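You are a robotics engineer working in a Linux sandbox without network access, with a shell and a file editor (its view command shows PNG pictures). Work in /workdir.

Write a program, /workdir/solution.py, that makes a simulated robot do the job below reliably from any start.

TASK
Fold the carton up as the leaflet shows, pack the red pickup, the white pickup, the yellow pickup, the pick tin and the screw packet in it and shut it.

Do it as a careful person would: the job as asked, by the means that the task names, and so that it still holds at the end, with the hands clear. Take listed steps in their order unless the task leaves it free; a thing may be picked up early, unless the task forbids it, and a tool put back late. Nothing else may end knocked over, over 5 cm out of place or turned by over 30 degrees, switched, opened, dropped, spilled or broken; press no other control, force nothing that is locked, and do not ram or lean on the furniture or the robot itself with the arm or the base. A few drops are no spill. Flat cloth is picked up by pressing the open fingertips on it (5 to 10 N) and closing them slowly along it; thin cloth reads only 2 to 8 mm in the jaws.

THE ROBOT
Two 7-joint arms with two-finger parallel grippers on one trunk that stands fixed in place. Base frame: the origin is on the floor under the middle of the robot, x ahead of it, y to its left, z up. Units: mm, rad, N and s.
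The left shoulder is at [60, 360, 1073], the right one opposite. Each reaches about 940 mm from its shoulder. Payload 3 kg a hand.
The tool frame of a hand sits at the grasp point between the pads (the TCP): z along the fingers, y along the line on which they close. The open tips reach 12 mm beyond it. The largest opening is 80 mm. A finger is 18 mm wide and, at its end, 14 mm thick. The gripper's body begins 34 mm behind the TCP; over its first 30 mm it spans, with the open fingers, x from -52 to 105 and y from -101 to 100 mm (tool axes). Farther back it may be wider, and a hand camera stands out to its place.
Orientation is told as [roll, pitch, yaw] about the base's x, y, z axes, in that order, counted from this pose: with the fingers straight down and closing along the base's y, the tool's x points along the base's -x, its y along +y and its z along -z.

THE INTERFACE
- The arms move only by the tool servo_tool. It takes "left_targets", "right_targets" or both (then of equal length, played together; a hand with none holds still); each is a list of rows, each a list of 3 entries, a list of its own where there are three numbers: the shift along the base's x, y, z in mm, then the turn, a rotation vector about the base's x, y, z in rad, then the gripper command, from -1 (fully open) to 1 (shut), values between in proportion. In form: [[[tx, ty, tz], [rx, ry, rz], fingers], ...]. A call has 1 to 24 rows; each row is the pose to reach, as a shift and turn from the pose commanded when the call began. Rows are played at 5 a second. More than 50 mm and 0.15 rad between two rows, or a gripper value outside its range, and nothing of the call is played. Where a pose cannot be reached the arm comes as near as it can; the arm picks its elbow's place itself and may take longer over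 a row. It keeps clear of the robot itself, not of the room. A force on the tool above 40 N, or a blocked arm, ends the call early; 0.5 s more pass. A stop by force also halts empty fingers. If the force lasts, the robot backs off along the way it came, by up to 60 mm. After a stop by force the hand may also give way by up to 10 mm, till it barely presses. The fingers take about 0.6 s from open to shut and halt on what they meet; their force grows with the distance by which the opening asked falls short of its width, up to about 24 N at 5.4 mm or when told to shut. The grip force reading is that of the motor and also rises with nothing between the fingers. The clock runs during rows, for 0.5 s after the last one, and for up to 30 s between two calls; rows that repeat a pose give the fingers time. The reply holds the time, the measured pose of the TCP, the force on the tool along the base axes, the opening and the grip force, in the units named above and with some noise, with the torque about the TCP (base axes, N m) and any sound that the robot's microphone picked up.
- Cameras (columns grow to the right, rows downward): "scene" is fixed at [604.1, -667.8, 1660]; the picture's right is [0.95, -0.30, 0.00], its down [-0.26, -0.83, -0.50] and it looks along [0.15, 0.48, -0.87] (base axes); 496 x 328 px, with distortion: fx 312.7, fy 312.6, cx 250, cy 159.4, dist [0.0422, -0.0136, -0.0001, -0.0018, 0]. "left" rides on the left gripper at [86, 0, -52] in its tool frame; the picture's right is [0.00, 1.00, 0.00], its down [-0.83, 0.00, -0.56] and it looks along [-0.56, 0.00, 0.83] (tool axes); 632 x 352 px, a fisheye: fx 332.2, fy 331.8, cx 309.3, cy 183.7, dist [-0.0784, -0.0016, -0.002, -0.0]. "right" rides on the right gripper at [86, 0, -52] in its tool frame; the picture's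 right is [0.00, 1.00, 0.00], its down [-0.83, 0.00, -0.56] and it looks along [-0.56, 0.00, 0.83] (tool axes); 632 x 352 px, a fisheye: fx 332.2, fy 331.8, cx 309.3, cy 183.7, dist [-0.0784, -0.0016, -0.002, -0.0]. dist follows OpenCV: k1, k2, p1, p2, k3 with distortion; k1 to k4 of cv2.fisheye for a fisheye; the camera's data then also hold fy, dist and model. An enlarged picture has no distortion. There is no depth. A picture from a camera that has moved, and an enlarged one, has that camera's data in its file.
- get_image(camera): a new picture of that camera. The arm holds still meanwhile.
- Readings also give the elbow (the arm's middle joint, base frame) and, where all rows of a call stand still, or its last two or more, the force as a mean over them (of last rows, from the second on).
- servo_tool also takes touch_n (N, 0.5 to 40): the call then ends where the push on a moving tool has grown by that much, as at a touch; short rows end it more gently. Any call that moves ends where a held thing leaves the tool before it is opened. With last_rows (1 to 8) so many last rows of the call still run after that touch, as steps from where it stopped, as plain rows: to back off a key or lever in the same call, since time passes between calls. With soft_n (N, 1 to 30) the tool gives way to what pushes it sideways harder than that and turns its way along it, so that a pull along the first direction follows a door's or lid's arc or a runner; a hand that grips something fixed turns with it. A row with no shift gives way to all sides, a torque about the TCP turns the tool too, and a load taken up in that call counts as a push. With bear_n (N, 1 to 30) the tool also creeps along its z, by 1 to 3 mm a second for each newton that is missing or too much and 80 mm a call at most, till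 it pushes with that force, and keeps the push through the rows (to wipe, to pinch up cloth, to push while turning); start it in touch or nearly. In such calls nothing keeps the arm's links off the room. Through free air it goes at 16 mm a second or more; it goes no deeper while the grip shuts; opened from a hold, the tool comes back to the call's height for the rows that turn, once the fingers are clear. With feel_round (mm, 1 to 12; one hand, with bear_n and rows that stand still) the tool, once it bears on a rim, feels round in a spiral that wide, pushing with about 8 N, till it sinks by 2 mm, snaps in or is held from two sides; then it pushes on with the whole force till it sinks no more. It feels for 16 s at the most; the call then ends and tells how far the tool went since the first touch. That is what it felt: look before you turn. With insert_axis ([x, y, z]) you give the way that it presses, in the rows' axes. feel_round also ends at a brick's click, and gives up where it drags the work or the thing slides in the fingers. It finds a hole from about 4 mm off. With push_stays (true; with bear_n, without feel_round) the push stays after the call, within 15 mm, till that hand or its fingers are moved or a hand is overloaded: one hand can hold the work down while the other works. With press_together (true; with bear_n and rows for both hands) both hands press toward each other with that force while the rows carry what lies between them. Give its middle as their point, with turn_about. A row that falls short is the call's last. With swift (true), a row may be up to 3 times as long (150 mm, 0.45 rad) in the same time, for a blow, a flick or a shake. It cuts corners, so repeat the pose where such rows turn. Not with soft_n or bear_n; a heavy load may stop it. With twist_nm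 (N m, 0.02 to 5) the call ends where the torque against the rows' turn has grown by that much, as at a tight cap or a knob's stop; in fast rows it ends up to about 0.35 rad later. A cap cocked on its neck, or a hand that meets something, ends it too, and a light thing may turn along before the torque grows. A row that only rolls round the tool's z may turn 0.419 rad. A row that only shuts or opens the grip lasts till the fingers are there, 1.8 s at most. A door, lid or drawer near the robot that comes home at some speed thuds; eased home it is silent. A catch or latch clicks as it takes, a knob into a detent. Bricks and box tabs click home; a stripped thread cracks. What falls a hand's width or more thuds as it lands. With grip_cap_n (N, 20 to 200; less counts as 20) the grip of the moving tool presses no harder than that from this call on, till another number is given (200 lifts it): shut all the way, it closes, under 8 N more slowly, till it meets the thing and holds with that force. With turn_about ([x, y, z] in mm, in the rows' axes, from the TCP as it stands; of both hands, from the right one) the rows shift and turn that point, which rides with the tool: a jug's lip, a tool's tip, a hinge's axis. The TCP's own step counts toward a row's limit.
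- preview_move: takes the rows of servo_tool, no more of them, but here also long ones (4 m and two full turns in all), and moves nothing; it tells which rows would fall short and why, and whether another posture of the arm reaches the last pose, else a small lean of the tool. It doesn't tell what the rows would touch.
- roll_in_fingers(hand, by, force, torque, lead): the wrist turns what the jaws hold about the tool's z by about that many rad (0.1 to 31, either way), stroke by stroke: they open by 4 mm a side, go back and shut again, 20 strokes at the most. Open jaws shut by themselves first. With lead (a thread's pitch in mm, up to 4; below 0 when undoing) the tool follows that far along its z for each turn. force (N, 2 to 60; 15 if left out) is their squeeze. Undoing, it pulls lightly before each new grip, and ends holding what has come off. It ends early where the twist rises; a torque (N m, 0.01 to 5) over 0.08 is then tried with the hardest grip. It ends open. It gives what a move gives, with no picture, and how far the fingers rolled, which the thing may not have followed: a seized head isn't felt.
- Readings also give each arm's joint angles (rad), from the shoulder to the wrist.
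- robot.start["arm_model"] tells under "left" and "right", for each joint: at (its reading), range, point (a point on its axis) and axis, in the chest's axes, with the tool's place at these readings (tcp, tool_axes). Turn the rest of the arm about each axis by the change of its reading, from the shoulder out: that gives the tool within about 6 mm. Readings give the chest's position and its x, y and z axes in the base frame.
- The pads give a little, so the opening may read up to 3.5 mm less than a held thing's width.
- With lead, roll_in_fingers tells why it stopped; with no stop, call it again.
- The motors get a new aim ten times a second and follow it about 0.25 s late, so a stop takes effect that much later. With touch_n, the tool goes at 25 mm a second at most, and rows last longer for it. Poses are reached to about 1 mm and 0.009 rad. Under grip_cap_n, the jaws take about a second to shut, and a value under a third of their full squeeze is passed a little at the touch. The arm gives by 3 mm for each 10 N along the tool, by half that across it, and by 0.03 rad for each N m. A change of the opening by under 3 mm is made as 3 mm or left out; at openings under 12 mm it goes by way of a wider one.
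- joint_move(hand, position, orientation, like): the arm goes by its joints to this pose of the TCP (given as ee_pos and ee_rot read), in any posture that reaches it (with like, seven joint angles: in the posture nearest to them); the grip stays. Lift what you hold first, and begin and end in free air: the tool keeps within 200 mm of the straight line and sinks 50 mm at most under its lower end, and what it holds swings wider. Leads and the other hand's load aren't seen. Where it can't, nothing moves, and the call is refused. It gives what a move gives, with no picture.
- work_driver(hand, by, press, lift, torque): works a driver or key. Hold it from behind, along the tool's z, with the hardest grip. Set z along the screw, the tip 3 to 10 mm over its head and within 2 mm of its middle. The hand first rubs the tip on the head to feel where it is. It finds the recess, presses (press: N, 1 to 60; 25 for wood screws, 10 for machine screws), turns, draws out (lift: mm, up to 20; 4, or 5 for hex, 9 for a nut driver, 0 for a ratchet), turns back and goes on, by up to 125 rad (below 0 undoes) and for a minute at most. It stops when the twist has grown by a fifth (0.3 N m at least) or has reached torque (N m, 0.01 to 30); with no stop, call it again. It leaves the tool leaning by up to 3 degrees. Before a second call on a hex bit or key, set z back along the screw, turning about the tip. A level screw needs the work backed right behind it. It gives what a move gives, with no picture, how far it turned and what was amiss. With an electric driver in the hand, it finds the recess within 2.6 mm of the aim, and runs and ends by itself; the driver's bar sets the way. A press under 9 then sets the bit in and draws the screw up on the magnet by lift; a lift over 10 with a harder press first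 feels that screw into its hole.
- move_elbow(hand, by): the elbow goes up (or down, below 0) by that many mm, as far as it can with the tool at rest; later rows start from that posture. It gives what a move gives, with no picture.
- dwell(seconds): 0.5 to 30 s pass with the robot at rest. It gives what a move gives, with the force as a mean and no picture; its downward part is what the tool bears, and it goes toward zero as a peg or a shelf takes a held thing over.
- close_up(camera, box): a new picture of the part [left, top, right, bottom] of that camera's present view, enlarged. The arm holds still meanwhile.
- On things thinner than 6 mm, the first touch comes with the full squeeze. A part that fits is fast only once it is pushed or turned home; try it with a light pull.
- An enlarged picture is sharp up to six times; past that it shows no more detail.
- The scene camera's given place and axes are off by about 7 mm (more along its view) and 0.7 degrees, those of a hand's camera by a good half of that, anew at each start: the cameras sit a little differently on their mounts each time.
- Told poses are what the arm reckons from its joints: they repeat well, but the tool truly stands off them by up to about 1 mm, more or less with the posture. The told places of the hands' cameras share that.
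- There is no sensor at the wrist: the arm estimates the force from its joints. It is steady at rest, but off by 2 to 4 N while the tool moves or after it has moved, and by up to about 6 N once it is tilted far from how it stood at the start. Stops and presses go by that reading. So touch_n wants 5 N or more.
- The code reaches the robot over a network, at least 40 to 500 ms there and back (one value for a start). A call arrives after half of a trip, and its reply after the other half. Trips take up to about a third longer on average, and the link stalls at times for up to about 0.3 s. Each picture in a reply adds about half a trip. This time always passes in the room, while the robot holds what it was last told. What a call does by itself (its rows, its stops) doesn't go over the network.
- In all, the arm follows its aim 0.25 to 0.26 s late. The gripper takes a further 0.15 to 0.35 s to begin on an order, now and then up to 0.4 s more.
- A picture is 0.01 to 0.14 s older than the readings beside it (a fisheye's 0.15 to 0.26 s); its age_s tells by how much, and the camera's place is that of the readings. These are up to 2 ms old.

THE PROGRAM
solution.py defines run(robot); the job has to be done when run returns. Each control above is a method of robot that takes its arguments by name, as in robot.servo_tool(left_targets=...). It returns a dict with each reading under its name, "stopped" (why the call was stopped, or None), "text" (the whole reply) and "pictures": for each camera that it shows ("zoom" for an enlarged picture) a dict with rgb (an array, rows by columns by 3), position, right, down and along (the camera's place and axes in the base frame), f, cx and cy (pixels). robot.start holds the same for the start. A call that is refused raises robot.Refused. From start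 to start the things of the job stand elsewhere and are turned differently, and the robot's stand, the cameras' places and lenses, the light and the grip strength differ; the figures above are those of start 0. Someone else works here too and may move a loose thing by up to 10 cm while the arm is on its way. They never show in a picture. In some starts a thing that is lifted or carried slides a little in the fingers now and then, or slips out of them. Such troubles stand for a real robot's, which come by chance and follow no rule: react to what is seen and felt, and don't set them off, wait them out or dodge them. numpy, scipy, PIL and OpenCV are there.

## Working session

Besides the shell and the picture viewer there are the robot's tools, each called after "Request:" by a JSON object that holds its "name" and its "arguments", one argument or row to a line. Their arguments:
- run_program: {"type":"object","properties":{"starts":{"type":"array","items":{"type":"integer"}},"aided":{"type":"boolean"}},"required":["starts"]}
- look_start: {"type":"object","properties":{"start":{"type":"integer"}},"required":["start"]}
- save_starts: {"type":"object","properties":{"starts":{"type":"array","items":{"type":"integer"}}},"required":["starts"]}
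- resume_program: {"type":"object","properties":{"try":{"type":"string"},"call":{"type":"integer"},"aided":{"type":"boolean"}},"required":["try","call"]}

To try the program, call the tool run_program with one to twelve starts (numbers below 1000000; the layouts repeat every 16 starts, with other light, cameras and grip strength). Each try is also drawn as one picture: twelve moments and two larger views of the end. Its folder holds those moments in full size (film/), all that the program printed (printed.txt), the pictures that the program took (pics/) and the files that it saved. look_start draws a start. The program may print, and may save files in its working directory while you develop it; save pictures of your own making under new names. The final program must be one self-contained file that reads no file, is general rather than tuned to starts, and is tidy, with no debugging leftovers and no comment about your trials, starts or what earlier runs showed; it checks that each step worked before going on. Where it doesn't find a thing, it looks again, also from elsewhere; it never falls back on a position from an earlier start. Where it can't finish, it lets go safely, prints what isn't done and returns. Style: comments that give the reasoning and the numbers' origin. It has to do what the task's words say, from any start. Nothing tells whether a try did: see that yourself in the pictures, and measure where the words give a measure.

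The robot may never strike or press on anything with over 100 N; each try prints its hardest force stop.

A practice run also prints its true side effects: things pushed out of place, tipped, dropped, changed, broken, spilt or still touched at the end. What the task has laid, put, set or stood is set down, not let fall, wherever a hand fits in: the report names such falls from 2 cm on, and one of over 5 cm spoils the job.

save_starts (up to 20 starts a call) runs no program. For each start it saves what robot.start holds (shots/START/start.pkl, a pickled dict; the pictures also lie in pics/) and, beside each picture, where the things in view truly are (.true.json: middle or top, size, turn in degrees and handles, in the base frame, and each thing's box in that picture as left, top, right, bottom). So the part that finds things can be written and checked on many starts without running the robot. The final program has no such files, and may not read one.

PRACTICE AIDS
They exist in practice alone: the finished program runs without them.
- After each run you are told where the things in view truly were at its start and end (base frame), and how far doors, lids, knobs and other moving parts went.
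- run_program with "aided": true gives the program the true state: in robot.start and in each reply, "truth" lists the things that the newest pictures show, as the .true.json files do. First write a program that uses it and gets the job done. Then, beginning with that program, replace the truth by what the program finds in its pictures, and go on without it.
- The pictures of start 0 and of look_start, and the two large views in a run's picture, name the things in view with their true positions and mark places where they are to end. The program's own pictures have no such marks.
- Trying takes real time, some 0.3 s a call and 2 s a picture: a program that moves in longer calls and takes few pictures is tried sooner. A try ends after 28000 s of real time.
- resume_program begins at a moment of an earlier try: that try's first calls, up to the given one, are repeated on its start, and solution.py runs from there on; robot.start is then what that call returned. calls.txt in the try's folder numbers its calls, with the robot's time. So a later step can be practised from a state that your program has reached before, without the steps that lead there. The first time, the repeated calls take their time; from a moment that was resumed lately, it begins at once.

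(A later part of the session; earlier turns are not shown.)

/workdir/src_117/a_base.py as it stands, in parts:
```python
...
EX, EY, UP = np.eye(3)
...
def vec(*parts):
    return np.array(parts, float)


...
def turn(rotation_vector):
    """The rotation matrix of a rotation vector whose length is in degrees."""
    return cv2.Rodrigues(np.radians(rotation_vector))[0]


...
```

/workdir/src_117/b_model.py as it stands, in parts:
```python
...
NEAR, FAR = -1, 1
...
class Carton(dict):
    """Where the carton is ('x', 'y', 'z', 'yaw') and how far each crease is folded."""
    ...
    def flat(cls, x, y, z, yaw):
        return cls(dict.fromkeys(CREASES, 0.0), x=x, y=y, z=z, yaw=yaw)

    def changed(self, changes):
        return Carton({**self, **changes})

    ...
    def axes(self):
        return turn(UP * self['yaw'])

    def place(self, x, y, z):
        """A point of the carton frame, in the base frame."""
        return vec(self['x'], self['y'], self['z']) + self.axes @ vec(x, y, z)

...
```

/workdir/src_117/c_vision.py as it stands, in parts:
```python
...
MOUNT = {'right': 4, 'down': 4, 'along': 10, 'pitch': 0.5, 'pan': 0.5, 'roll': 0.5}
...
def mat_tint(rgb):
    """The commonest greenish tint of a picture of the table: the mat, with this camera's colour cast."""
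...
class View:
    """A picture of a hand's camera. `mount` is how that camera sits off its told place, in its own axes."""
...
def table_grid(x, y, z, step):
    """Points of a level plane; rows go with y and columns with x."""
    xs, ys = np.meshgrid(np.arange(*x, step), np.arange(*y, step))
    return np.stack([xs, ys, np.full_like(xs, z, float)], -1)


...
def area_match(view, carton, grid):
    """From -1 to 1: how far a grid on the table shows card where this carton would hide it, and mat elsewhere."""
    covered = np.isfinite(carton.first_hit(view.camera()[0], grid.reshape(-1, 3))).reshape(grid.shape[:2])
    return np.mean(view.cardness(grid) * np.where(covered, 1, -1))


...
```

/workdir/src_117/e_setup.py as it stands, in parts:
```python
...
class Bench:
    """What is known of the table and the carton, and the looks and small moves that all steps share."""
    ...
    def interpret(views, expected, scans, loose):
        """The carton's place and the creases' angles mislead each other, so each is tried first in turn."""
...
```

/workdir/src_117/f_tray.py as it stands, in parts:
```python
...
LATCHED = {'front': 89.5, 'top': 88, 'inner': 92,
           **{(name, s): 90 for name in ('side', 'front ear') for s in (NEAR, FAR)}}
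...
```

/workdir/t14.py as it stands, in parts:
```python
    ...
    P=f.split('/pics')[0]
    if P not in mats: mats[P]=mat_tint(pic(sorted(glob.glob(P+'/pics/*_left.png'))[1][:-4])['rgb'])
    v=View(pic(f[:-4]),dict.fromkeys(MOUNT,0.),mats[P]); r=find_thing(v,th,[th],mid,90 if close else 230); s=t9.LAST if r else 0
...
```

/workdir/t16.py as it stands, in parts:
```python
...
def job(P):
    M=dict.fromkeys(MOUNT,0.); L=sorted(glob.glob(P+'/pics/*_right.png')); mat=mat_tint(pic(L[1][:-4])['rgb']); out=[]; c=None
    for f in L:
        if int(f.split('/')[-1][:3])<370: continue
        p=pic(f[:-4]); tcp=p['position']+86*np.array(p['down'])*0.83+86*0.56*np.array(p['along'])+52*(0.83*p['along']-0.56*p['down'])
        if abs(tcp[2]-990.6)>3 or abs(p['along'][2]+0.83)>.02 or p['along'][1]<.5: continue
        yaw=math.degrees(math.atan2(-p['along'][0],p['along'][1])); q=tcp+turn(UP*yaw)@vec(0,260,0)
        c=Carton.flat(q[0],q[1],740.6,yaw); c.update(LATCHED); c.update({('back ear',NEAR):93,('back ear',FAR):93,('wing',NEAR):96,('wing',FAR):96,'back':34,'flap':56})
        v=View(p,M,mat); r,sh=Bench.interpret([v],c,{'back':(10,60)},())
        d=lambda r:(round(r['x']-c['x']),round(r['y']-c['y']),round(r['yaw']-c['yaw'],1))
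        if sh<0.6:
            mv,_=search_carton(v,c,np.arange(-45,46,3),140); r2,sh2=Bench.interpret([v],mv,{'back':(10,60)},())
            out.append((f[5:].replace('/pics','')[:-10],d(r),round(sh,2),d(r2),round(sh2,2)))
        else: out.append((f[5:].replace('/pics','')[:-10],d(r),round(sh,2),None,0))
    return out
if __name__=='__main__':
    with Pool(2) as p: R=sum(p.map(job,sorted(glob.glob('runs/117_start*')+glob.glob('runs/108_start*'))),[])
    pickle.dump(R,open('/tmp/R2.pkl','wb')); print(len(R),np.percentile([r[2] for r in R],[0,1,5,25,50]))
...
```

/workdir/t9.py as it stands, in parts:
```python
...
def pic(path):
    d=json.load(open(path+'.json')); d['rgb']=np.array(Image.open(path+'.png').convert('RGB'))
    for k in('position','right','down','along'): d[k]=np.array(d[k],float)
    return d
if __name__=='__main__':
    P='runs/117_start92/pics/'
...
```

```bash
cd /workdir && cat > t17.py <<'F'
from t9 import *
from multiprocessing import Pool
cv2.setNumThreads(1)
def job(P):
    M=dict.fromkeys(MOUNT,0.); L=sorted(glob.glob(P+'/pics/*_left.png')); mat=mat_tint(pic(L[1][:-4])['rgb']); out=[]; C=[]
    for f in L:
        n=int(f.split('/')[-1][:3])
        if n<215: continue
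        p=pic(f[:-4]); tcp=p['position']+86*np.array(p['down'])*0.83+86*0.56*np.array(p['along'])+52*(0.83*p['along']-0.56*p['down'])
        if abs(tcp[2]-890.6)>3: continue
        C.append((n,f,p,tcp))
    early=[c for c in C if c[0]<320][-1:]
    for n,f,p,tcp in early+[c for c in C if c[0]>=320]:
        yaw=math.degrees(math.atan2(p['along'][0],-p['along'][1])); q=tcp-turn(UP*yaw)@vec(0,150,0)
        c=Carton.flat(q[0],q[1],740.6,yaw); c.update(LATCHED); c.update({('back ear',NEAR):82,('back ear',FAR):82})
        if n>=320: c.update({('back ear',NEAR):93,('back ear',FAR):93,('wing',NEAR):96,('wing',FAR):96,'back':34,'flap':56})
        v=View(p,M,mat); around=table_grid((-40,160),(-280,160),0,5)@c.axes.T+c.place(0,0,0); res={}
        for dy in (0,-40,-20,20,40,60,-60):
            r,sh=Bench.interpret([v],c.changed({'y':c['y']+dy}),{'back':(0,60)},())
            k=round(r['y']-c['y'])
            if all(abs(k-j)>3 for j in res): res[k]=(round(float(sh),2),round(float(area_match(v,r,around)),2))
        out.append((f[5:].replace('/pics','')[:-9],res))
    return out
if __name__=='__main__':
    with Pool(2) as p: R=sum(p.map(job,sorted(glob.glob('runs/117_start*')+glob.glob('runs/108_start*'))),[])
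    for n,res in R:
        first=next(iter(res)); o=sorted(res,key=lambda k:-res[k][0]); a=max(res,key=lambda k:sum(res[k]))
        print(n,'first',first,*res[first],'| best other',*[(k,*res[k]) for k in o if k!=first][:1],'<<<' if o[0]!=first else '','AREA' if a!=o[0] else '')
F
time timeout 570 python t17.py
```

```text
108_start64/254 first 0 0.7 0.87 | best other (-53, 0.55, 0.66)  
108_start65/256 first 4 0.72 0.89 | best other (-46, 0.52, 0.67)  
108_start65/645 first 6 0.62 0.78 | best other (-44, 0.45, 0.58)  
108_start70/243 first -3 0.71 0.84 | best other (-56, 0.56, 0.63)  
108_start71/251 first -2 0.61 0.9 | best other (-55, 0.5, 0.69)  
108_start71/456 first -18 0.54 0.71 | best other (26, 0.63, 0.91) <<< 
108_start72/253 first -3 0.6 0.91 | best other (-57, 0.47, 0.7)  
108_start75/250 first 1 0.7 0.92 | best other (-52, 0.57, 0.71)  
108_start79/253 first 2 0.79 0.9 | best other (-49, 0.6, 0.7)  
108_start79/422 first -12 0.46 0.66 | best other (30, 0.63, 0.84) <<< 
108_start79/431 first 1 0.79 0.84 | best other (-53, 0.5, 0.61)  
108_start82/246 first 4 0.76 0.88 | best other (-47, 0.61, 0.68)  
108_start83/244 first -1 0.55 0.87 | best other (-52, 0.53, 0.65)  
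117_start80/255 first 2 0.59 0.88 | best other (-47, 0.52, 0.67)  
117_start81/252 first -1 0.69 0.84 | best other (-54, 0.6, 0.62)  
117_start81/590 first 0 0.64 0.8 | best other (-52, 0.52, 0.58)  
117_start84/257 first -1 0.83 0.86 | best other (-52, 0.59, 0.66)  
117_start85/248 first -2 0.61 0.91 | best other (-58, 0.52, 0.69)  
117_start86/254 first 5 0.65 0.86 | best other (-44, 0.53, 0.67)  
117_start87/254 first 1 0.66 0.91 | best other (-53, 0.53, 0.69)  
117_start87/464 first -14 0.56 0.7 | best other (30, 0.65, 0.89) <<< 
117_start87/474 first 1 0.64 0.91 | best other (-52, 0.57, 0.69)  
117_start88/254 first -2 0.82 0.88 | best other (-54, 0.58, 0.68)  
117_start89/261 first -3 0.72 0.87 | best other (-56, 0.56, 0.64)  
117_start90/242 first 0 0.57 0.88 | best other (-50, 0.53, 0.68)  
117_start91/251 first -6 0.78 0.9 | best other (-62, 0.54, 0.69)  
117_start92/237 first 3 0.66 0.91 | best other (-50, 0.47, 0.69)  
117_start93/254 first -6 0.66 0.9 | best other (-61, 0.52, 0.66)  
117_start93/566 first 11 0.68 0.8 | best other (-40, 0.55, 0.59)  
real	0m35.405s
user	1m4.783s
sys	0m0.470s
```

```bash
cd /workdir && ls && diff -r src src_117; cmp solution.py final_117.py && echo same
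```

```text
__pycache__
coll.py
cseq.py
dev.py
dr
dry.py
dry2.py
dry_hooks.py
dv.py
ed.py
ev_shut.py
ex.sh
fin
final_095.py
final_099.py
final_107.py
final_108.py
final_117.py
it.py
itt.py
kin.py
lib0.py
m.py
m2.py
m3.py
m4.py
m5.py
m6.py
m7.py
mk
mk.sh
model.py
mont.py
ob.py
p1.py
p2.py
p3.py
p4.py
p5.py
pics
pk.py
pr.sh
runs
shots
solution.py
src
src_081
src_084
src_090
src_095
src_099
src_107
src_108
src_117
start0
t1.py
t10.py
t11.py
t12.py
t13.py
t14.py
t15.py
t16.py
t17.py
t2.py
t3.py
t4.py
t5.py
t6.py
t7.py
t8.py
t9.py
tip.py
v
vis.py
diff -r src/h_pack.py src_117/h_pack.py
61,62c61
<     grey = np.minimum(balanced.min(2), 255)
<     usual = np.median(grey[seen])
---
>     pale = (saturation < 0.22) & (balanced.min(2) > 1.3 * np.median(balanced.min(2)[seen]))     # print, poles, glare
64,66d62
<         # In the hand's shadow, white is bright only against the 75 mm round it. The mat is pale too, but greener.
<         usual = np.minimum(usual, cv2.medianBlur(np.uint8(np.where(seen, grey, usual)), 51))
<         pale = (saturation < 0.22) & (grey > 1.3 * usual) & (tint[..., 0] > MAT_TINT[0] + 0.02)
68,70c64
<     else:
<         pale = (saturation < 0.22) & (grey > 1.3 * usual)       # print, poles and glare
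<         # Yellow differs from card only in being stronger, so it is also looked for at a higher saturation.
---
>     else:       # yellow differs from card only in being stronger, so it is also looked for at a higher saturation
same
```

```bash
cd /workdir && cat src/g_lid.py && cat t17.py
```

```text
def along(angle):
    """The way out along the back wall, lid or flap at this elevation, in the carton frame."""
    return vec(0, -cos(angle), sin(angle))


class LidFolder(TrayFolder):
    """Steps 7 and 8 of the leaflet. The left hand holds the tray by its front wall, and the right one folds."""

    # High on the wall, so that the hand's body clears the things beyond it when the tray is tilted.
    PINCH, PINCH_AXES = (0, 83.5, 44), pointing(0, -8)

    def on_lid(self, back, lid, s, x=0, inside=0):
        """The point s along the lid and so far off its middle plane, with the back wall and the lid at these angles."""
        return self.carton.place(*(vec(x, -HALF, CARD / 2) + WALL * along(back) + s * along(back + lid)
                                   + inside * along(back + lid + 90)))

    def holds_tray(self):
        return self.hands.opening[LEFT] == 0 and 3 < self.hands.width(LEFT) < 13      # three layers of card

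    def tray_place(self, yaw=0, inset=98):
        """Wholly on the table, and as near to the things as there is room for at this turn."""
        return self.laid_at(inset, min(self.room - 105 - HALF * abs(sin(yaw)), -130), yaw)

    def slide_tray(self, goal):
        self.hands.go(LEFT, to(goal.place(*self.PINCH), goal.axes @ self.PINCH_AXES, mm=15, deg=3))
        self.carton = goal

    def take_tray(self):
        if self.holds_tray():
            return
        self.hands.set_elbow(RIGHT, 0.1)
        self.observe(LEFT, *self.LOOKS[LEFT], {'back': (0, 60)})
        tcp = self.carton.place(*self.PINCH)
        self.hands.travel(LEFT, tcp + UP * 35, self.carton.axes @ self.PINCH_AXES, 34, self.height(110))
        self.hands.go(LEFT, to(tcp, mm=12), to(opening=0, wait=0.8))
        if not self.holds_tray():
            raise Trouble('the front wall is not in the fingers')
        self.slide_tray(self.tray_place())

    def leave_tray_at(self, goal):
        self.take_tray()
        self.slide_tray(goal)
        self.hands.go(LEFT, to(opening=30, wait=0.6), to(self.hands.tcp[LEFT] + UP * 60, mm=15))

    def lid_part_stands(self, crease, least, yaw=0, x=0, lowest=-2):
        """Look down on the lid from above x, with the tray turned so that the mat shows behind the part."""
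        self.take_tray()
        self.slide_tray(self.tray_place(yaw))
        self.observe(RIGHT, (x, -190, 270), (90, 0, 20), {'back': (-2, 60)} | {crease: (lowest, 104)}, over=220)
        return self.carton[crease] > least

    # -- step 7: the back wall

    def pinch_ear(self, s):
        """Squeeze a back ear against its side. One that stood short of square would jam the back wall."""
        axes = self.axes(90, 0, -18)
        crease = self.carton.place(s * HALF, BACK_EAR, 22)
        straight, inward = -self.carton.axes[:, 1], -s * self.carton.axes[:, 0]

        def pose(angle, gap=0):
            touch = 36 * swing(straight, inward, angle) + (CARD / 2 + gap) * swing(straight, inward, angle - 90)
            inner = touch @ inward - np.interp(angle, (80, 100), (FINGER, 0))       # the inner finger's pad
            outer = -CARD / 2 - np.interp(angle, (100, 125), (12, 0))
            tip = crease + straight * (touch @ straight + 8) + inward * (inner + outer) / 2
            return tip - axes[:, 2] * TIP, axes, inner - outer

        now = min(self.carton['back ear', s] - 10, 68)
        tcp, _, opening = pose(now, 6)
        self.hands.travel(RIGHT, tcp - axes[:, 2] * 45, axes, opening, self.height(120))
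        self.hands.go(RIGHT, to(tcp, mm=15), *[to(*pose(a), mm=6) for a in np.linspace(now, 125, 9)],
                      *[to(*pose(a), mm=4) for a in np.linspace(125, 162, 5)[1:]], to(wait=3),
                      *[to(*pose(a), mm=8) for a in np.linspace(162, 80, 7)[1:]], to(pose(80)[0] - axes[:, 2] * 60))
        self.carton['back ear', s] = 93

    def raise_back(self, _):
        """Tilt the tray, so that a finger gets under the flap's end; then swing the back wall up by it."""
        axes = self.axes(90, 0, -45)
        tip = axes @ vec(-HALF_FINGER, 0, TIP)
        edge, across = self.carton.place(0, HALF + CARD / 2, 0), self.carton.axes[:, 0]
        held, held_axes = self.hands.tcp[LEFT], self.hands.axes[LEFT]

        def tilted(angle):
            tilt = turn(-across * angle)
            return to(edge + tilt @ (held - edge), tilt @ held_axes, deg=2.3)

        def under(back, lid, s=183):
            return to(self.on_lid(back, lid, s, 20, -CARD / 2) - tip, mm=12)

        self.hands.travel(RIGHT, self.carton.place(20, -370, 50) - tip, axes, 0, self.height(150))
        self.hands.go(LEFT, *[tilted(a) for a in (5, 10, 15, 20)])
        self.report('tilt', RIGHT, ('back', 'lid', 'flap'))
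        self.hands.go(RIGHT, to(self.carton.place(20, -305, 70) - tip, mm=20),
                      to(self.carton.place(20, -296, 98) - tip, mm=10))
        self.report('under', RIGHT, ('back', 'lid', 'flap'))
        self.hands.together({LEFT: [tilted(a) for a in (15, 10, 5, 0)],
                             RIGHT: [to(self.hands.tcp[RIGHT] + (under(24, 3)[0] - self.hands.tcp[RIGHT]) * k / 4)
                                     for k in (1, 2, 3, 4)]})
        self.report('level', RIGHT, ('back', 'lid', 'flap'))
        self.hands.go(RIGHT, *[under(a, 3 + a / 9) for a in np.linspace(32, 88, 8)], to(wait=3))
        self.report('up', RIGHT, ('back', 'lid', 'flap'))
        self.hands.go(RIGHT, *[under(a, 3) for a in np.linspace(88, 26, 8)], to(under(26, 3)[0] - axes[:, 2] * 60))
        self.carton['back'] = 36

    def fold_back(self):
        def square(ear):
            self.take_tray()
            self.observe(RIGHT, *self.LOOKS[RIGHT], {ear: (56, 110)})
            return self.carton[ear] > 88

        for s in (NEAR, FAR):
            self.achieve('squaring a back ear', lambda: square(('back ear', s)), lambda _: self.pinch_ear(s))
        self.achieve('raising the back wall', lambda: self.lid_part_stands('back', 22), self.raise_back)

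    # -- step 8: the wings and the flap

    def twist_wing(self, s):
        """Take a wing by its corner, from the lid's free end, and turn it up as far as the hand's body lets it."""
        back, lid = self.carton['back'], self.carton['lid']
        ahead, inside = (self.carton.axes @ along(back + lid + a) for a in (0, 90))

        def pose(angle):
            out = swing(s * self.carton.axes[:, 0], inside, angle)
            z, x = -swing(ahead, out, 25), -s * swing(out, -ahead, 25)
            return self.on_lid(back, lid, 135, s * 82) + 33 * out, np.array([x, np.cross(z, x), z]).T

        now = self.carton['wing', s]
        tcp, axes = pose(now)
        self.hands.travel(RIGHT, tcp - axes[:, 2] * 55, axes, 50, self.height(240))
        self.hands.go(RIGHT, to(tcp, mm=15), to(opening=0, wait=0.8))
        self.report('grip', RIGHT, ('back', 'lid', ('wing', s)))
        self.hands.go(RIGHT, *[to(*pose(a), deg=6) for a in np.linspace(now, 110, 11)[1:]], to(wait=2))
        self.report('turned', RIGHT, ('back', 'lid', ('wing', s)))
        tcp, axes = pose(58)
        self.hands.go(RIGHT, *[to(*pose(a), deg=6) for a in np.linspace(110, 58, 6)[1:]], to(opening=24, wait=0.6),
                      to(tcp - axes[:, 2] * 60, mm=20))
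        self.carton['wing', s] = 58

    def press_wing(self, s):
        """One finger pins the lid to the table, and the hand turns about it till the other has laid the wing over."""
        span = OPEN + FINGER        # from the outer edge of the one fingertip to the inner edge of the other

        def pose(angle, back=0, lid=0, push=0, gap=0):
            reach = np.interp(angle, (60, 100, 150, 170), (31, 32, 34, 42))
            x = 82 + reach * cos(angle) + CARD / 2 * sin(angle) + gap + np.interp(angle, (50, 108), (9, 0)) - 25
            z = reach * sin(angle) - CARD / 2 * cos(angle) - CARD / 2 + push * 0.1
            y = unit(vec(s * x, math.sqrt(max(span ** 2 - x ** 2 - z ** 2, 20 ** 2)), z)) * -s
            level = unit(np.cross(UP, y))
            x_axis = swing(level, np.cross(y, level), 6)
            axes = self.carton.axes @ turn(-EX * (back + lid)) @ np.array([x_axis, y, np.cross(x_axis, y)]).T
            pin = self.on_lid(back, lid, 154, s * 25, CARD / 2 - push * GIVE)
            return pin - axes @ vec(-HALF_FINGER, s * (OPEN / 2 + FINGER), TIP), axes

        now, back, lid = max(self.carton['wing', s], 52), self.carton['back'], self.carton['lid']
        tcp, axes = pose(now, back, lid, gap=4)
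        self.hands.travel(RIGHT, tcp - axes[:, 2] * 50, axes, OPEN, self.height(240))
        self.hands.go(RIGHT, *[to(*pose(now, back * k, lid * k, gap=4), mm=12) for k in np.linspace(1, 0.05, 7)],
                      to(*pose(now, push=16, gap=4), mm=2))
        self.report('pinned', RIGHT, ('back', 'lid', ('wing', s)))
        self.hands.go(RIGHT, *[to(*pose(a, push=16), mm=4, deg=3) for a in np.linspace(now, 170, 14)])
        self.report(170, RIGHT, ('back', 'lid', ('wing', s)))
        self.hands.go(RIGHT, to(wait=3), *[to(*pose(a, push=16), deg=5) for a in np.linspace(170, 80, 8)],
                      *[to(*pose(80, a), mm=12) for a in np.linspace(0, 12, 3)])
        self.hands.go(RIGHT, to(self.hands.tcp[RIGHT] - self.hands.axes[RIGHT][:, 2] * 55))
        self.carton.update({('wing', s): 96, 'back': 2})

    def bend_flap(self, _):
        """Take the flap and bend it. It is left short of square, so that it rubs in the box and holds the lid shut."""
        def pose(back, lid, flap):
            tcp = self.on_lid(back, lid, LID, 25) + self.carton.axes @ along(back + lid + flap) * 34
            return tcp, self.axes(0, 0, back + lid + flap - 90)

        now = vec(*(self.carton[name] for name in ('back', 'lid', 'flap')))
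        tcp, axes = pose(*now)
        self.hands.travel(RIGHT, tcp - axes[:, 2] * 55, axes, 50, self.height(240))
        self.hands.go(RIGHT, to(tcp, mm=15), to(opening=0, wait=0.8))
        self.report('grip', RIGHT, ('back', 'lid', 'flap'))
        # The lid comes down a little meanwhile, or the wrist would lean into the left hand.
        bent, rest = vec(24, 0, 104), vec(36, 0, 56)
        self.hands.go(RIGHT, *[to(*pose(*k), mm=12) for k in np.linspace(now, bent, 13)], to(wait=3))
        self.report('bent', RIGHT, ('back', 'lid', 'flap'))
        tcp, axes = pose(*rest)
        self.hands.go(RIGHT, *[to(*pose(*k), mm=12) for k in np.linspace(bent, rest, 9)], to(opening=24, wait=0.6),
                      to(tcp - axes[:, 2] * 50, mm=20))
        self.carton.update(back=34, flap=56)

    def start_wings(self):
        for s, yaw in ((FAR, -22), (NEAR, 20)):     # turned, the far wing comes within reach
            self.achieve('starting a wing', lambda: self.lid_part_stands(('wing', s), 48, yaw, 50 * s),
                         lambda _: self.twist_wing(s))

    def fold_wings(self):
        for s, yaw in ((NEAR, 20), (FAR, 0)):
            self.achieve('folding a wing in', lambda: self.lid_part_stands(('wing', s), 89, yaw, -20 * s, 40),
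                         lambda _: self.press_wing(s))

    def fold_flap(self):
        self.achieve('raising the back wall again', lambda: self.lid_part_stands('back', 22), self.raise_back)
        self.achieve('bending the flap', lambda: self.lid_part_stands('flap', 45), self.bend_flap)
from t9 import *
from multiprocessing import Pool
cv2.setNumThreads(1)
def job(P):
    M=dict.fromkeys(MOUNT,0.); L=sorted(glob.glob(P+'/pics/*_left.png')); mat=mat_tint(pic(L[1][:-4])['rgb']); out=[]; C=[]
    for f in L:
        n=int(f.split('/')[-1][:3])
        if n<215: continue
        p=pic(f[:-4]); tcp=p['position']+86*np.array(p['down'])*0.83+86*0.56*np.array(p['along'])+52*(0.83*p['along']-0.56*p['down'])
        if abs(tcp[2]-890.6)>3: continue
        C.append((n,f,p,tcp))
    early=[c for c in C if c[0]<320][-1:]
    for n,f,p,tcp in early+[c for c in C if c[0]>=320]:
        yaw=math.degrees(math.atan2(p['along'][0],-p['along'][1])); q=tcp-turn(UP*yaw)@vec(0,150,0)
        c=Carton.flat(q[0],q[1],740.6,yaw); c.update(LATCHED); c.update({('back ear',NEAR):82,('back ear',FAR):82})
        if n>=320: c.update({('back ear',NEAR):93,('back ear',FAR):93,('wing',NEAR):96,('wing',FAR):96,'back':34,'flap':56})
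        v=View(p,M,mat); around=table_grid((-40,160),(-280,160),0,5)@c.axes.T+c.place(0,0,0); res={}
        for dy in (0,-40,-20,20,40,60,-60):
            r,sh=Bench.interpret([v],c.changed({'y':c['y']+dy}),{'back':(0,60)},())
            k=round(r['y']-c['y'])
            if all(abs(k-j)>3 for j in res): res[k]=(round(float(sh),2),round(float(area_match(v,r,around)),2))
        out.append((f[5:].replace('/pics','')[:-9],res))
    return out
if __name__=='__main__':
    with Pool(2) as p: R=sum(p.map(job,sorted(glob.glob('runs/117_start*')+glob.glob('runs/108_start*'))),[])
    for n,res in R:
        first=next(iter(res)); o=sorted(res,key=lambda k:-res[k][0]); a=max(res,key=lambda k:sum(res[k]))
        print(n,'first',first,*res[first],'| best other',*[(k,*res[k]) for k in o if k!=first][:1],'<<<' if o[0]!=first else '','AREA' if a!=o[0] else '')
```

```bash
cd /workdir && grep -n "def observe" -A60 src/e_setup.py; grep -n "def interpret" -B2 -A45 src/e_setup.py; grep -n "def area_match" -A30 src/*.py; grep -n "def table_grid" -A8 src/*.py
```

```text
97:    def observe(self, hand, point, angles, scans=(), loose=(), over=110):
98-        """Look at the carton from a pose in its own frame, and bring its place and creases up to date.
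99-
100-        `scans` maps the creases whose angle is in doubt to their possible range; those in `loose` are only refined.
101-        """
102-        views = []
103-        for shift in (vec(0, 0, 0), vec(-30, 0, 60), vec(30, 0, 110)):      # from elsewhere, if it isn't found
104-            views.append(self.view_from(hand, self.carton.place(*(shift + point)), self.axes(*angles), over))
105-            carton, share = self.interpret(views, self.carton, dict(scans), loose)
106-            if share < 0.6:     # someone may have moved it
107-                moved, _ = search_carton(views[-1], self.carton, np.arange(-45, 46, 3), 140)
108-                carton, share = max((carton, share), self.interpret(views, moved, dict(scans), loose),
109-                                    key=lambda result: result[1])
110-            if share >= 0.4:
111-                self.carton = carton
112-                return views[-1]
113-        raise Trouble('the carton is not where it was, nor near there')
114-
115-    @staticmethod
116-    def interpret(views, expected, scans, loose):
117-        """The carton's place and the creases' angles mislead each other, so each is tried first in turn."""
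118-        results = []
119-        for carton in (fit_carton(views, expected, POSE_SPREAD, reaches=(16, 8, 4), ignore=scans)[0], Carton(expected)):
120-            for crease, (low, high) in scans.items():
121-                carton[crease] = scan_crease(views, carton, crease, np.arange(low, high + 1, 2.0))
122-            spreads = {**POSE_SPREAD, **dict.fromkeys([*scans, *loose], 5)}
123-            results.append(fit_carton(views, carton, spreads, reaches=(8, 4, 3)))
124-        return max(results, key=lambda result: result[1])
125-
126-    # -- finding the blank
127-
128-    def find_blank(self):
129-        """Look over the table ahead for the flat blank, at any turn and on any usual table height."""
130-        for x, y in ((720, -240), (700, 0), (680, -460)):
131-            self.hands.travel(RIGHT, vec(x, y, 1030), pointing(0, 20), OPEN, over=1030)
132-            view = self.view(RIGHT)
133-            found = [search_carton(view, Carton.flat(x, y, z, 0), np.arange(-180, 180, 4), 260)
134-                     for z in (700, 740, 780)]
135-            blank, share = fit_carton([view], max(found, key=lambda result: result[1])[0],
136-                                      {'x': 50, 'y': 50, 'z': 30, 'yaw': 10}, reaches=(20, 14, 8, 4, 3))
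137-            if share > 0.55:
138-                self.carton = blank
139-                return view
140-        raise Trouble('the blank was not found')
141-
142-    def survey(self):
143-        """Find the blank, and use its known outline to learn how the right camera really sits."""
144-        self.park(LEFT)
145-        views = [self.find_blank()]
146-        middle = self.carton.place(0, -75, 0)
147-        for shift, angles in (((-30, -30, 160), (90, -10, -15)), ((-90, 0, 220), (180, -10, 0)),
148-                              ((-40, 60, 200), (90, 0, 0))):
149-            views.append(self.view_from(RIGHT, middle + shift, pointing(*angles)))
150-        spreads = {'x': 50, 'y': 50, 'yaw': 10}
151-        self.carton, _ = fit_carton(views, self.carton, {**spreads, 'z': 30}, [self.mount[RIGHT]], (20, 12, 6, 3))
152-        # Pictures can't tell a lower table from a camera set further back; a touch does.
153-        tcp = self.carton.place(0, 0, CARD + TIP)
154-        self.hands.travel(RIGHT, tcp + UP * 25, pointing(90), 0, self.height(110))
155-        if not self.hands.go(RIGHT, to(tcp + UP * 12, mm=5), to(tcp - UP * 20, mm=1.2), touch_n=6):
156-            raise Trouble('the table was not felt')
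157-        self.hands.go(RIGHT, to(self.hands.tcp[RIGHT] - UP * 3, mm=1.5, wait=0.4))
114-
115-    @staticmethod
116:    def interpret(views, expected, scans, loose):
117-        """The carton's place and the creases' angles mislead each other, so each is tried first in turn."""
118-        results = []
119-        for carton in (fit_carton(views, expected, POSE_SPREAD, reaches=(16, 8, 4), ignore=scans)[0], Carton(expected)):
120-            for crease, (low, high) in scans.items():
121-                carton[crease] = scan_crease(views, carton, crease, np.arange(low, high + 1, 2.0))
122-            spreads = {**POSE_SPREAD, **dict.fromkeys([*scans, *loose], 5)}
123-            results.append(fit_carton(views, carton, spreads, reaches=(8, 4, 3)))
124-        return max(results, key=lambda result: result[1])
125-
126-    # -- finding the blank
127-
128-    def find_blank(self):
129-        """Look over the table ahead for the flat blank, at any turn and on any usual table height."""
130-        for x, y in ((720, -240), (700, 0), (680, -460)):
131-            self.hands.travel(RIGHT, vec(x, y, 1030), pointing(0, 20), OPEN, over=1030)
132-            view = self.view(RIGHT)
133-            found = [search_carton(view, Carton.flat(x, y, z, 0), np.arange(-180, 180, 4), 260)
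134-                     for z in (700, 740, 780)]
135-            blank, share = fit_carton([view], max(found, key=lambda result: result[1])[0],
136-                                      {'x': 50, 'y': 50, 'z': 30, 'yaw': 10}, reaches=(20, 14, 8, 4, 3))
137-            if share > 0.55:
138-                self.carton = blank
139-                return view
140-        raise Trouble('the blank was not found')
141-
142-    def survey(self):
143-        """Find the blank, and use its known outline to learn how the right camera really sits."""
144-        self.park(LEFT)
145-        views = [self.find_blank()]
146-        middle = self.carton.place(0, -75, 0)
147-        for shift, angles in (((-30, -30, 160), (90, -10, -15)), ((-90, 0, 220), (180, -10, 0)),
148-                              ((-40, 60, 200), (90, 0, 0))):
149-            views.append(self.view_from(RIGHT, middle + shift, pointing(*angles)))
150-        spreads = {'x': 50, 'y': 50, 'yaw': 10}
151-        self.carton, _ = fit_carton(views, self.carton, {**spreads, 'z': 30}, [self.mount[RIGHT]], (20, 12, 6, 3))
152-        # Pictures can't tell a lower table from a camera set further back; a touch does.
153-        tcp = self.carton.place(0, 0, CARD + TIP)
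154-        self.hands.travel(RIGHT, tcp + UP * 25, pointing(90), 0, self.height(110))
155-        if not self.hands.go(RIGHT, to(tcp + UP * 12, mm=5), to(tcp - UP * 20, mm=1.2), touch_n=6):
156-            raise Trouble('the table was not felt')
157-        self.hands.go(RIGHT, to(self.hands.tcp[RIGHT] - UP * 3, mm=1.5, wait=0.4))
158-        self.carton['z'] = self.hands.measured(RIGHT)[0][2] - TIP - CARD + 0.3 * self.hands.lag(RIGHT)[2]
159-        self.report('touch', RIGHT, ())
160-        self.lift_off(RIGHT)
161-        self.carton, _ = fit_carton(views, self.carton, spreads, [self.mount[RIGHT]], (12, 6, 3, 3))
src/c_vision.py:103:def area_match(view, carton, grid):
src/c_vision.py-104-    """From -1 to 1: how far a grid on the table shows card where this carton would hide it, and mat elsewhere."""
src/c_vision.py-105-    covered = np.isfinite(carton.first_hit(view.camera()[0], grid.reshape(-1, 3))).reshape(grid.shape[:2])
src/c_vision.py-106-    return np.mean(view.cardness(grid) * np.where(covered, 1, -1))
src/c_vision.py-107-
src/c_vision.py-108-
src/c_vision.py-109-class Edges:
src/c_vision.py-110-    """The edges that the carton should show in a view, and where the picture has them."""
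src/c_vision.py-111-
src/c_vision.py-112-    def __init__(self, view, carton):
src/c_vision.py-113-        self.view = view
src/c_vision.py-114-        eye = view.camera()[0]
src/c_vision.py-115-        axes, shifts = carton.frames()
src/c_vision.py-116-        unfolded = (EDGE_NEIGHBOUR >= 0) & ((axes[EDGE_PANEL, :, 2] * axes[EDGE_NEIGHBOUR, :, 2]).sum(1) > cos(20))
src/c_vision.py-117-        axes, shifts = axes[EDGE_PANEL], shifts[EDGE_PANEL]
src/c_vision.py-118-        middle = np.einsum('nij,nj->ni', axes, EDGE_POINT) + shifts
src/c_vision.py-119-        out, face, sight = np.einsum('nij,nj->ni', axes, EDGE_OUT), axes[..., 2], unit(eye - middle)
src/c_vision.py-120-        # Of the two long corners of a cut edge, the outline is the one that lies farther out as seen from here.
src/c_vision.py-121-        depth = -np.sign((out * sight).sum(1) * (face * sight).sum(1)) * CARD / 2
src/c_vision.py-122-        point = middle + face * depth[:, None]
src/c_vision.py-123-        along = np.cross(face, out)
src/c_vision.py-124-        aside = unit(np.cross(along, sight))
src/c_vision.py-125-        aside *= np.sign((aside * (out + face * depth[:, None] * 0.1)).sum(1))[:, None]
src/c_vision.py-126-        distance = np.linalg.norm(eye - middle, axis=1)
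src/c_vision.py-127-        before, behind = np.split((carton.first_hit(eye, np.vstack([middle, point + 3 * aside])) - 1)
src/c_vision.py-128-                                  * np.tile(distance, 2), 2)
src/c_vision.py-129-        pixel = view.project(point)
src/c_vision.py-130-        tangent = unit(view.project(point + along) - pixel + 1e-9)
src/c_vision.py-131-        normal = tangent[:, ::-1] * (1, -1)
src/c_vision.py-132-        normal *= np.sign((normal * (view.project(point + aside) - pixel)).sum(1))[:, None]
src/c_vision.py-133-        # Keep what isn't hidden and has either the table or clearly more distant card behind it.
src/c_vision.py:75:def table_grid(x, y, z, step):
src/c_vision.py-76-    """Points of a level plane; rows go with y and columns with x."""
src/c_vision.py-77-    xs, ys = np.meshgrid(np.arange(*x, step), np.arange(*y, step))
src/c_vision.py-78-    return np.stack([xs, ys, np.full_like(xs, z, float)], -1)
src/c_vision.py-79-
src/c_vision.py-80-
src/c_vision.py-81-def search_carton(view, carton, yaws, reach):
src/c_vision.py-82-    """Slide and turn the carton's outline over a top view of the table; the best place and its score (1 at most)."""
src/c_vision.py-83-    step = 4.0
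```

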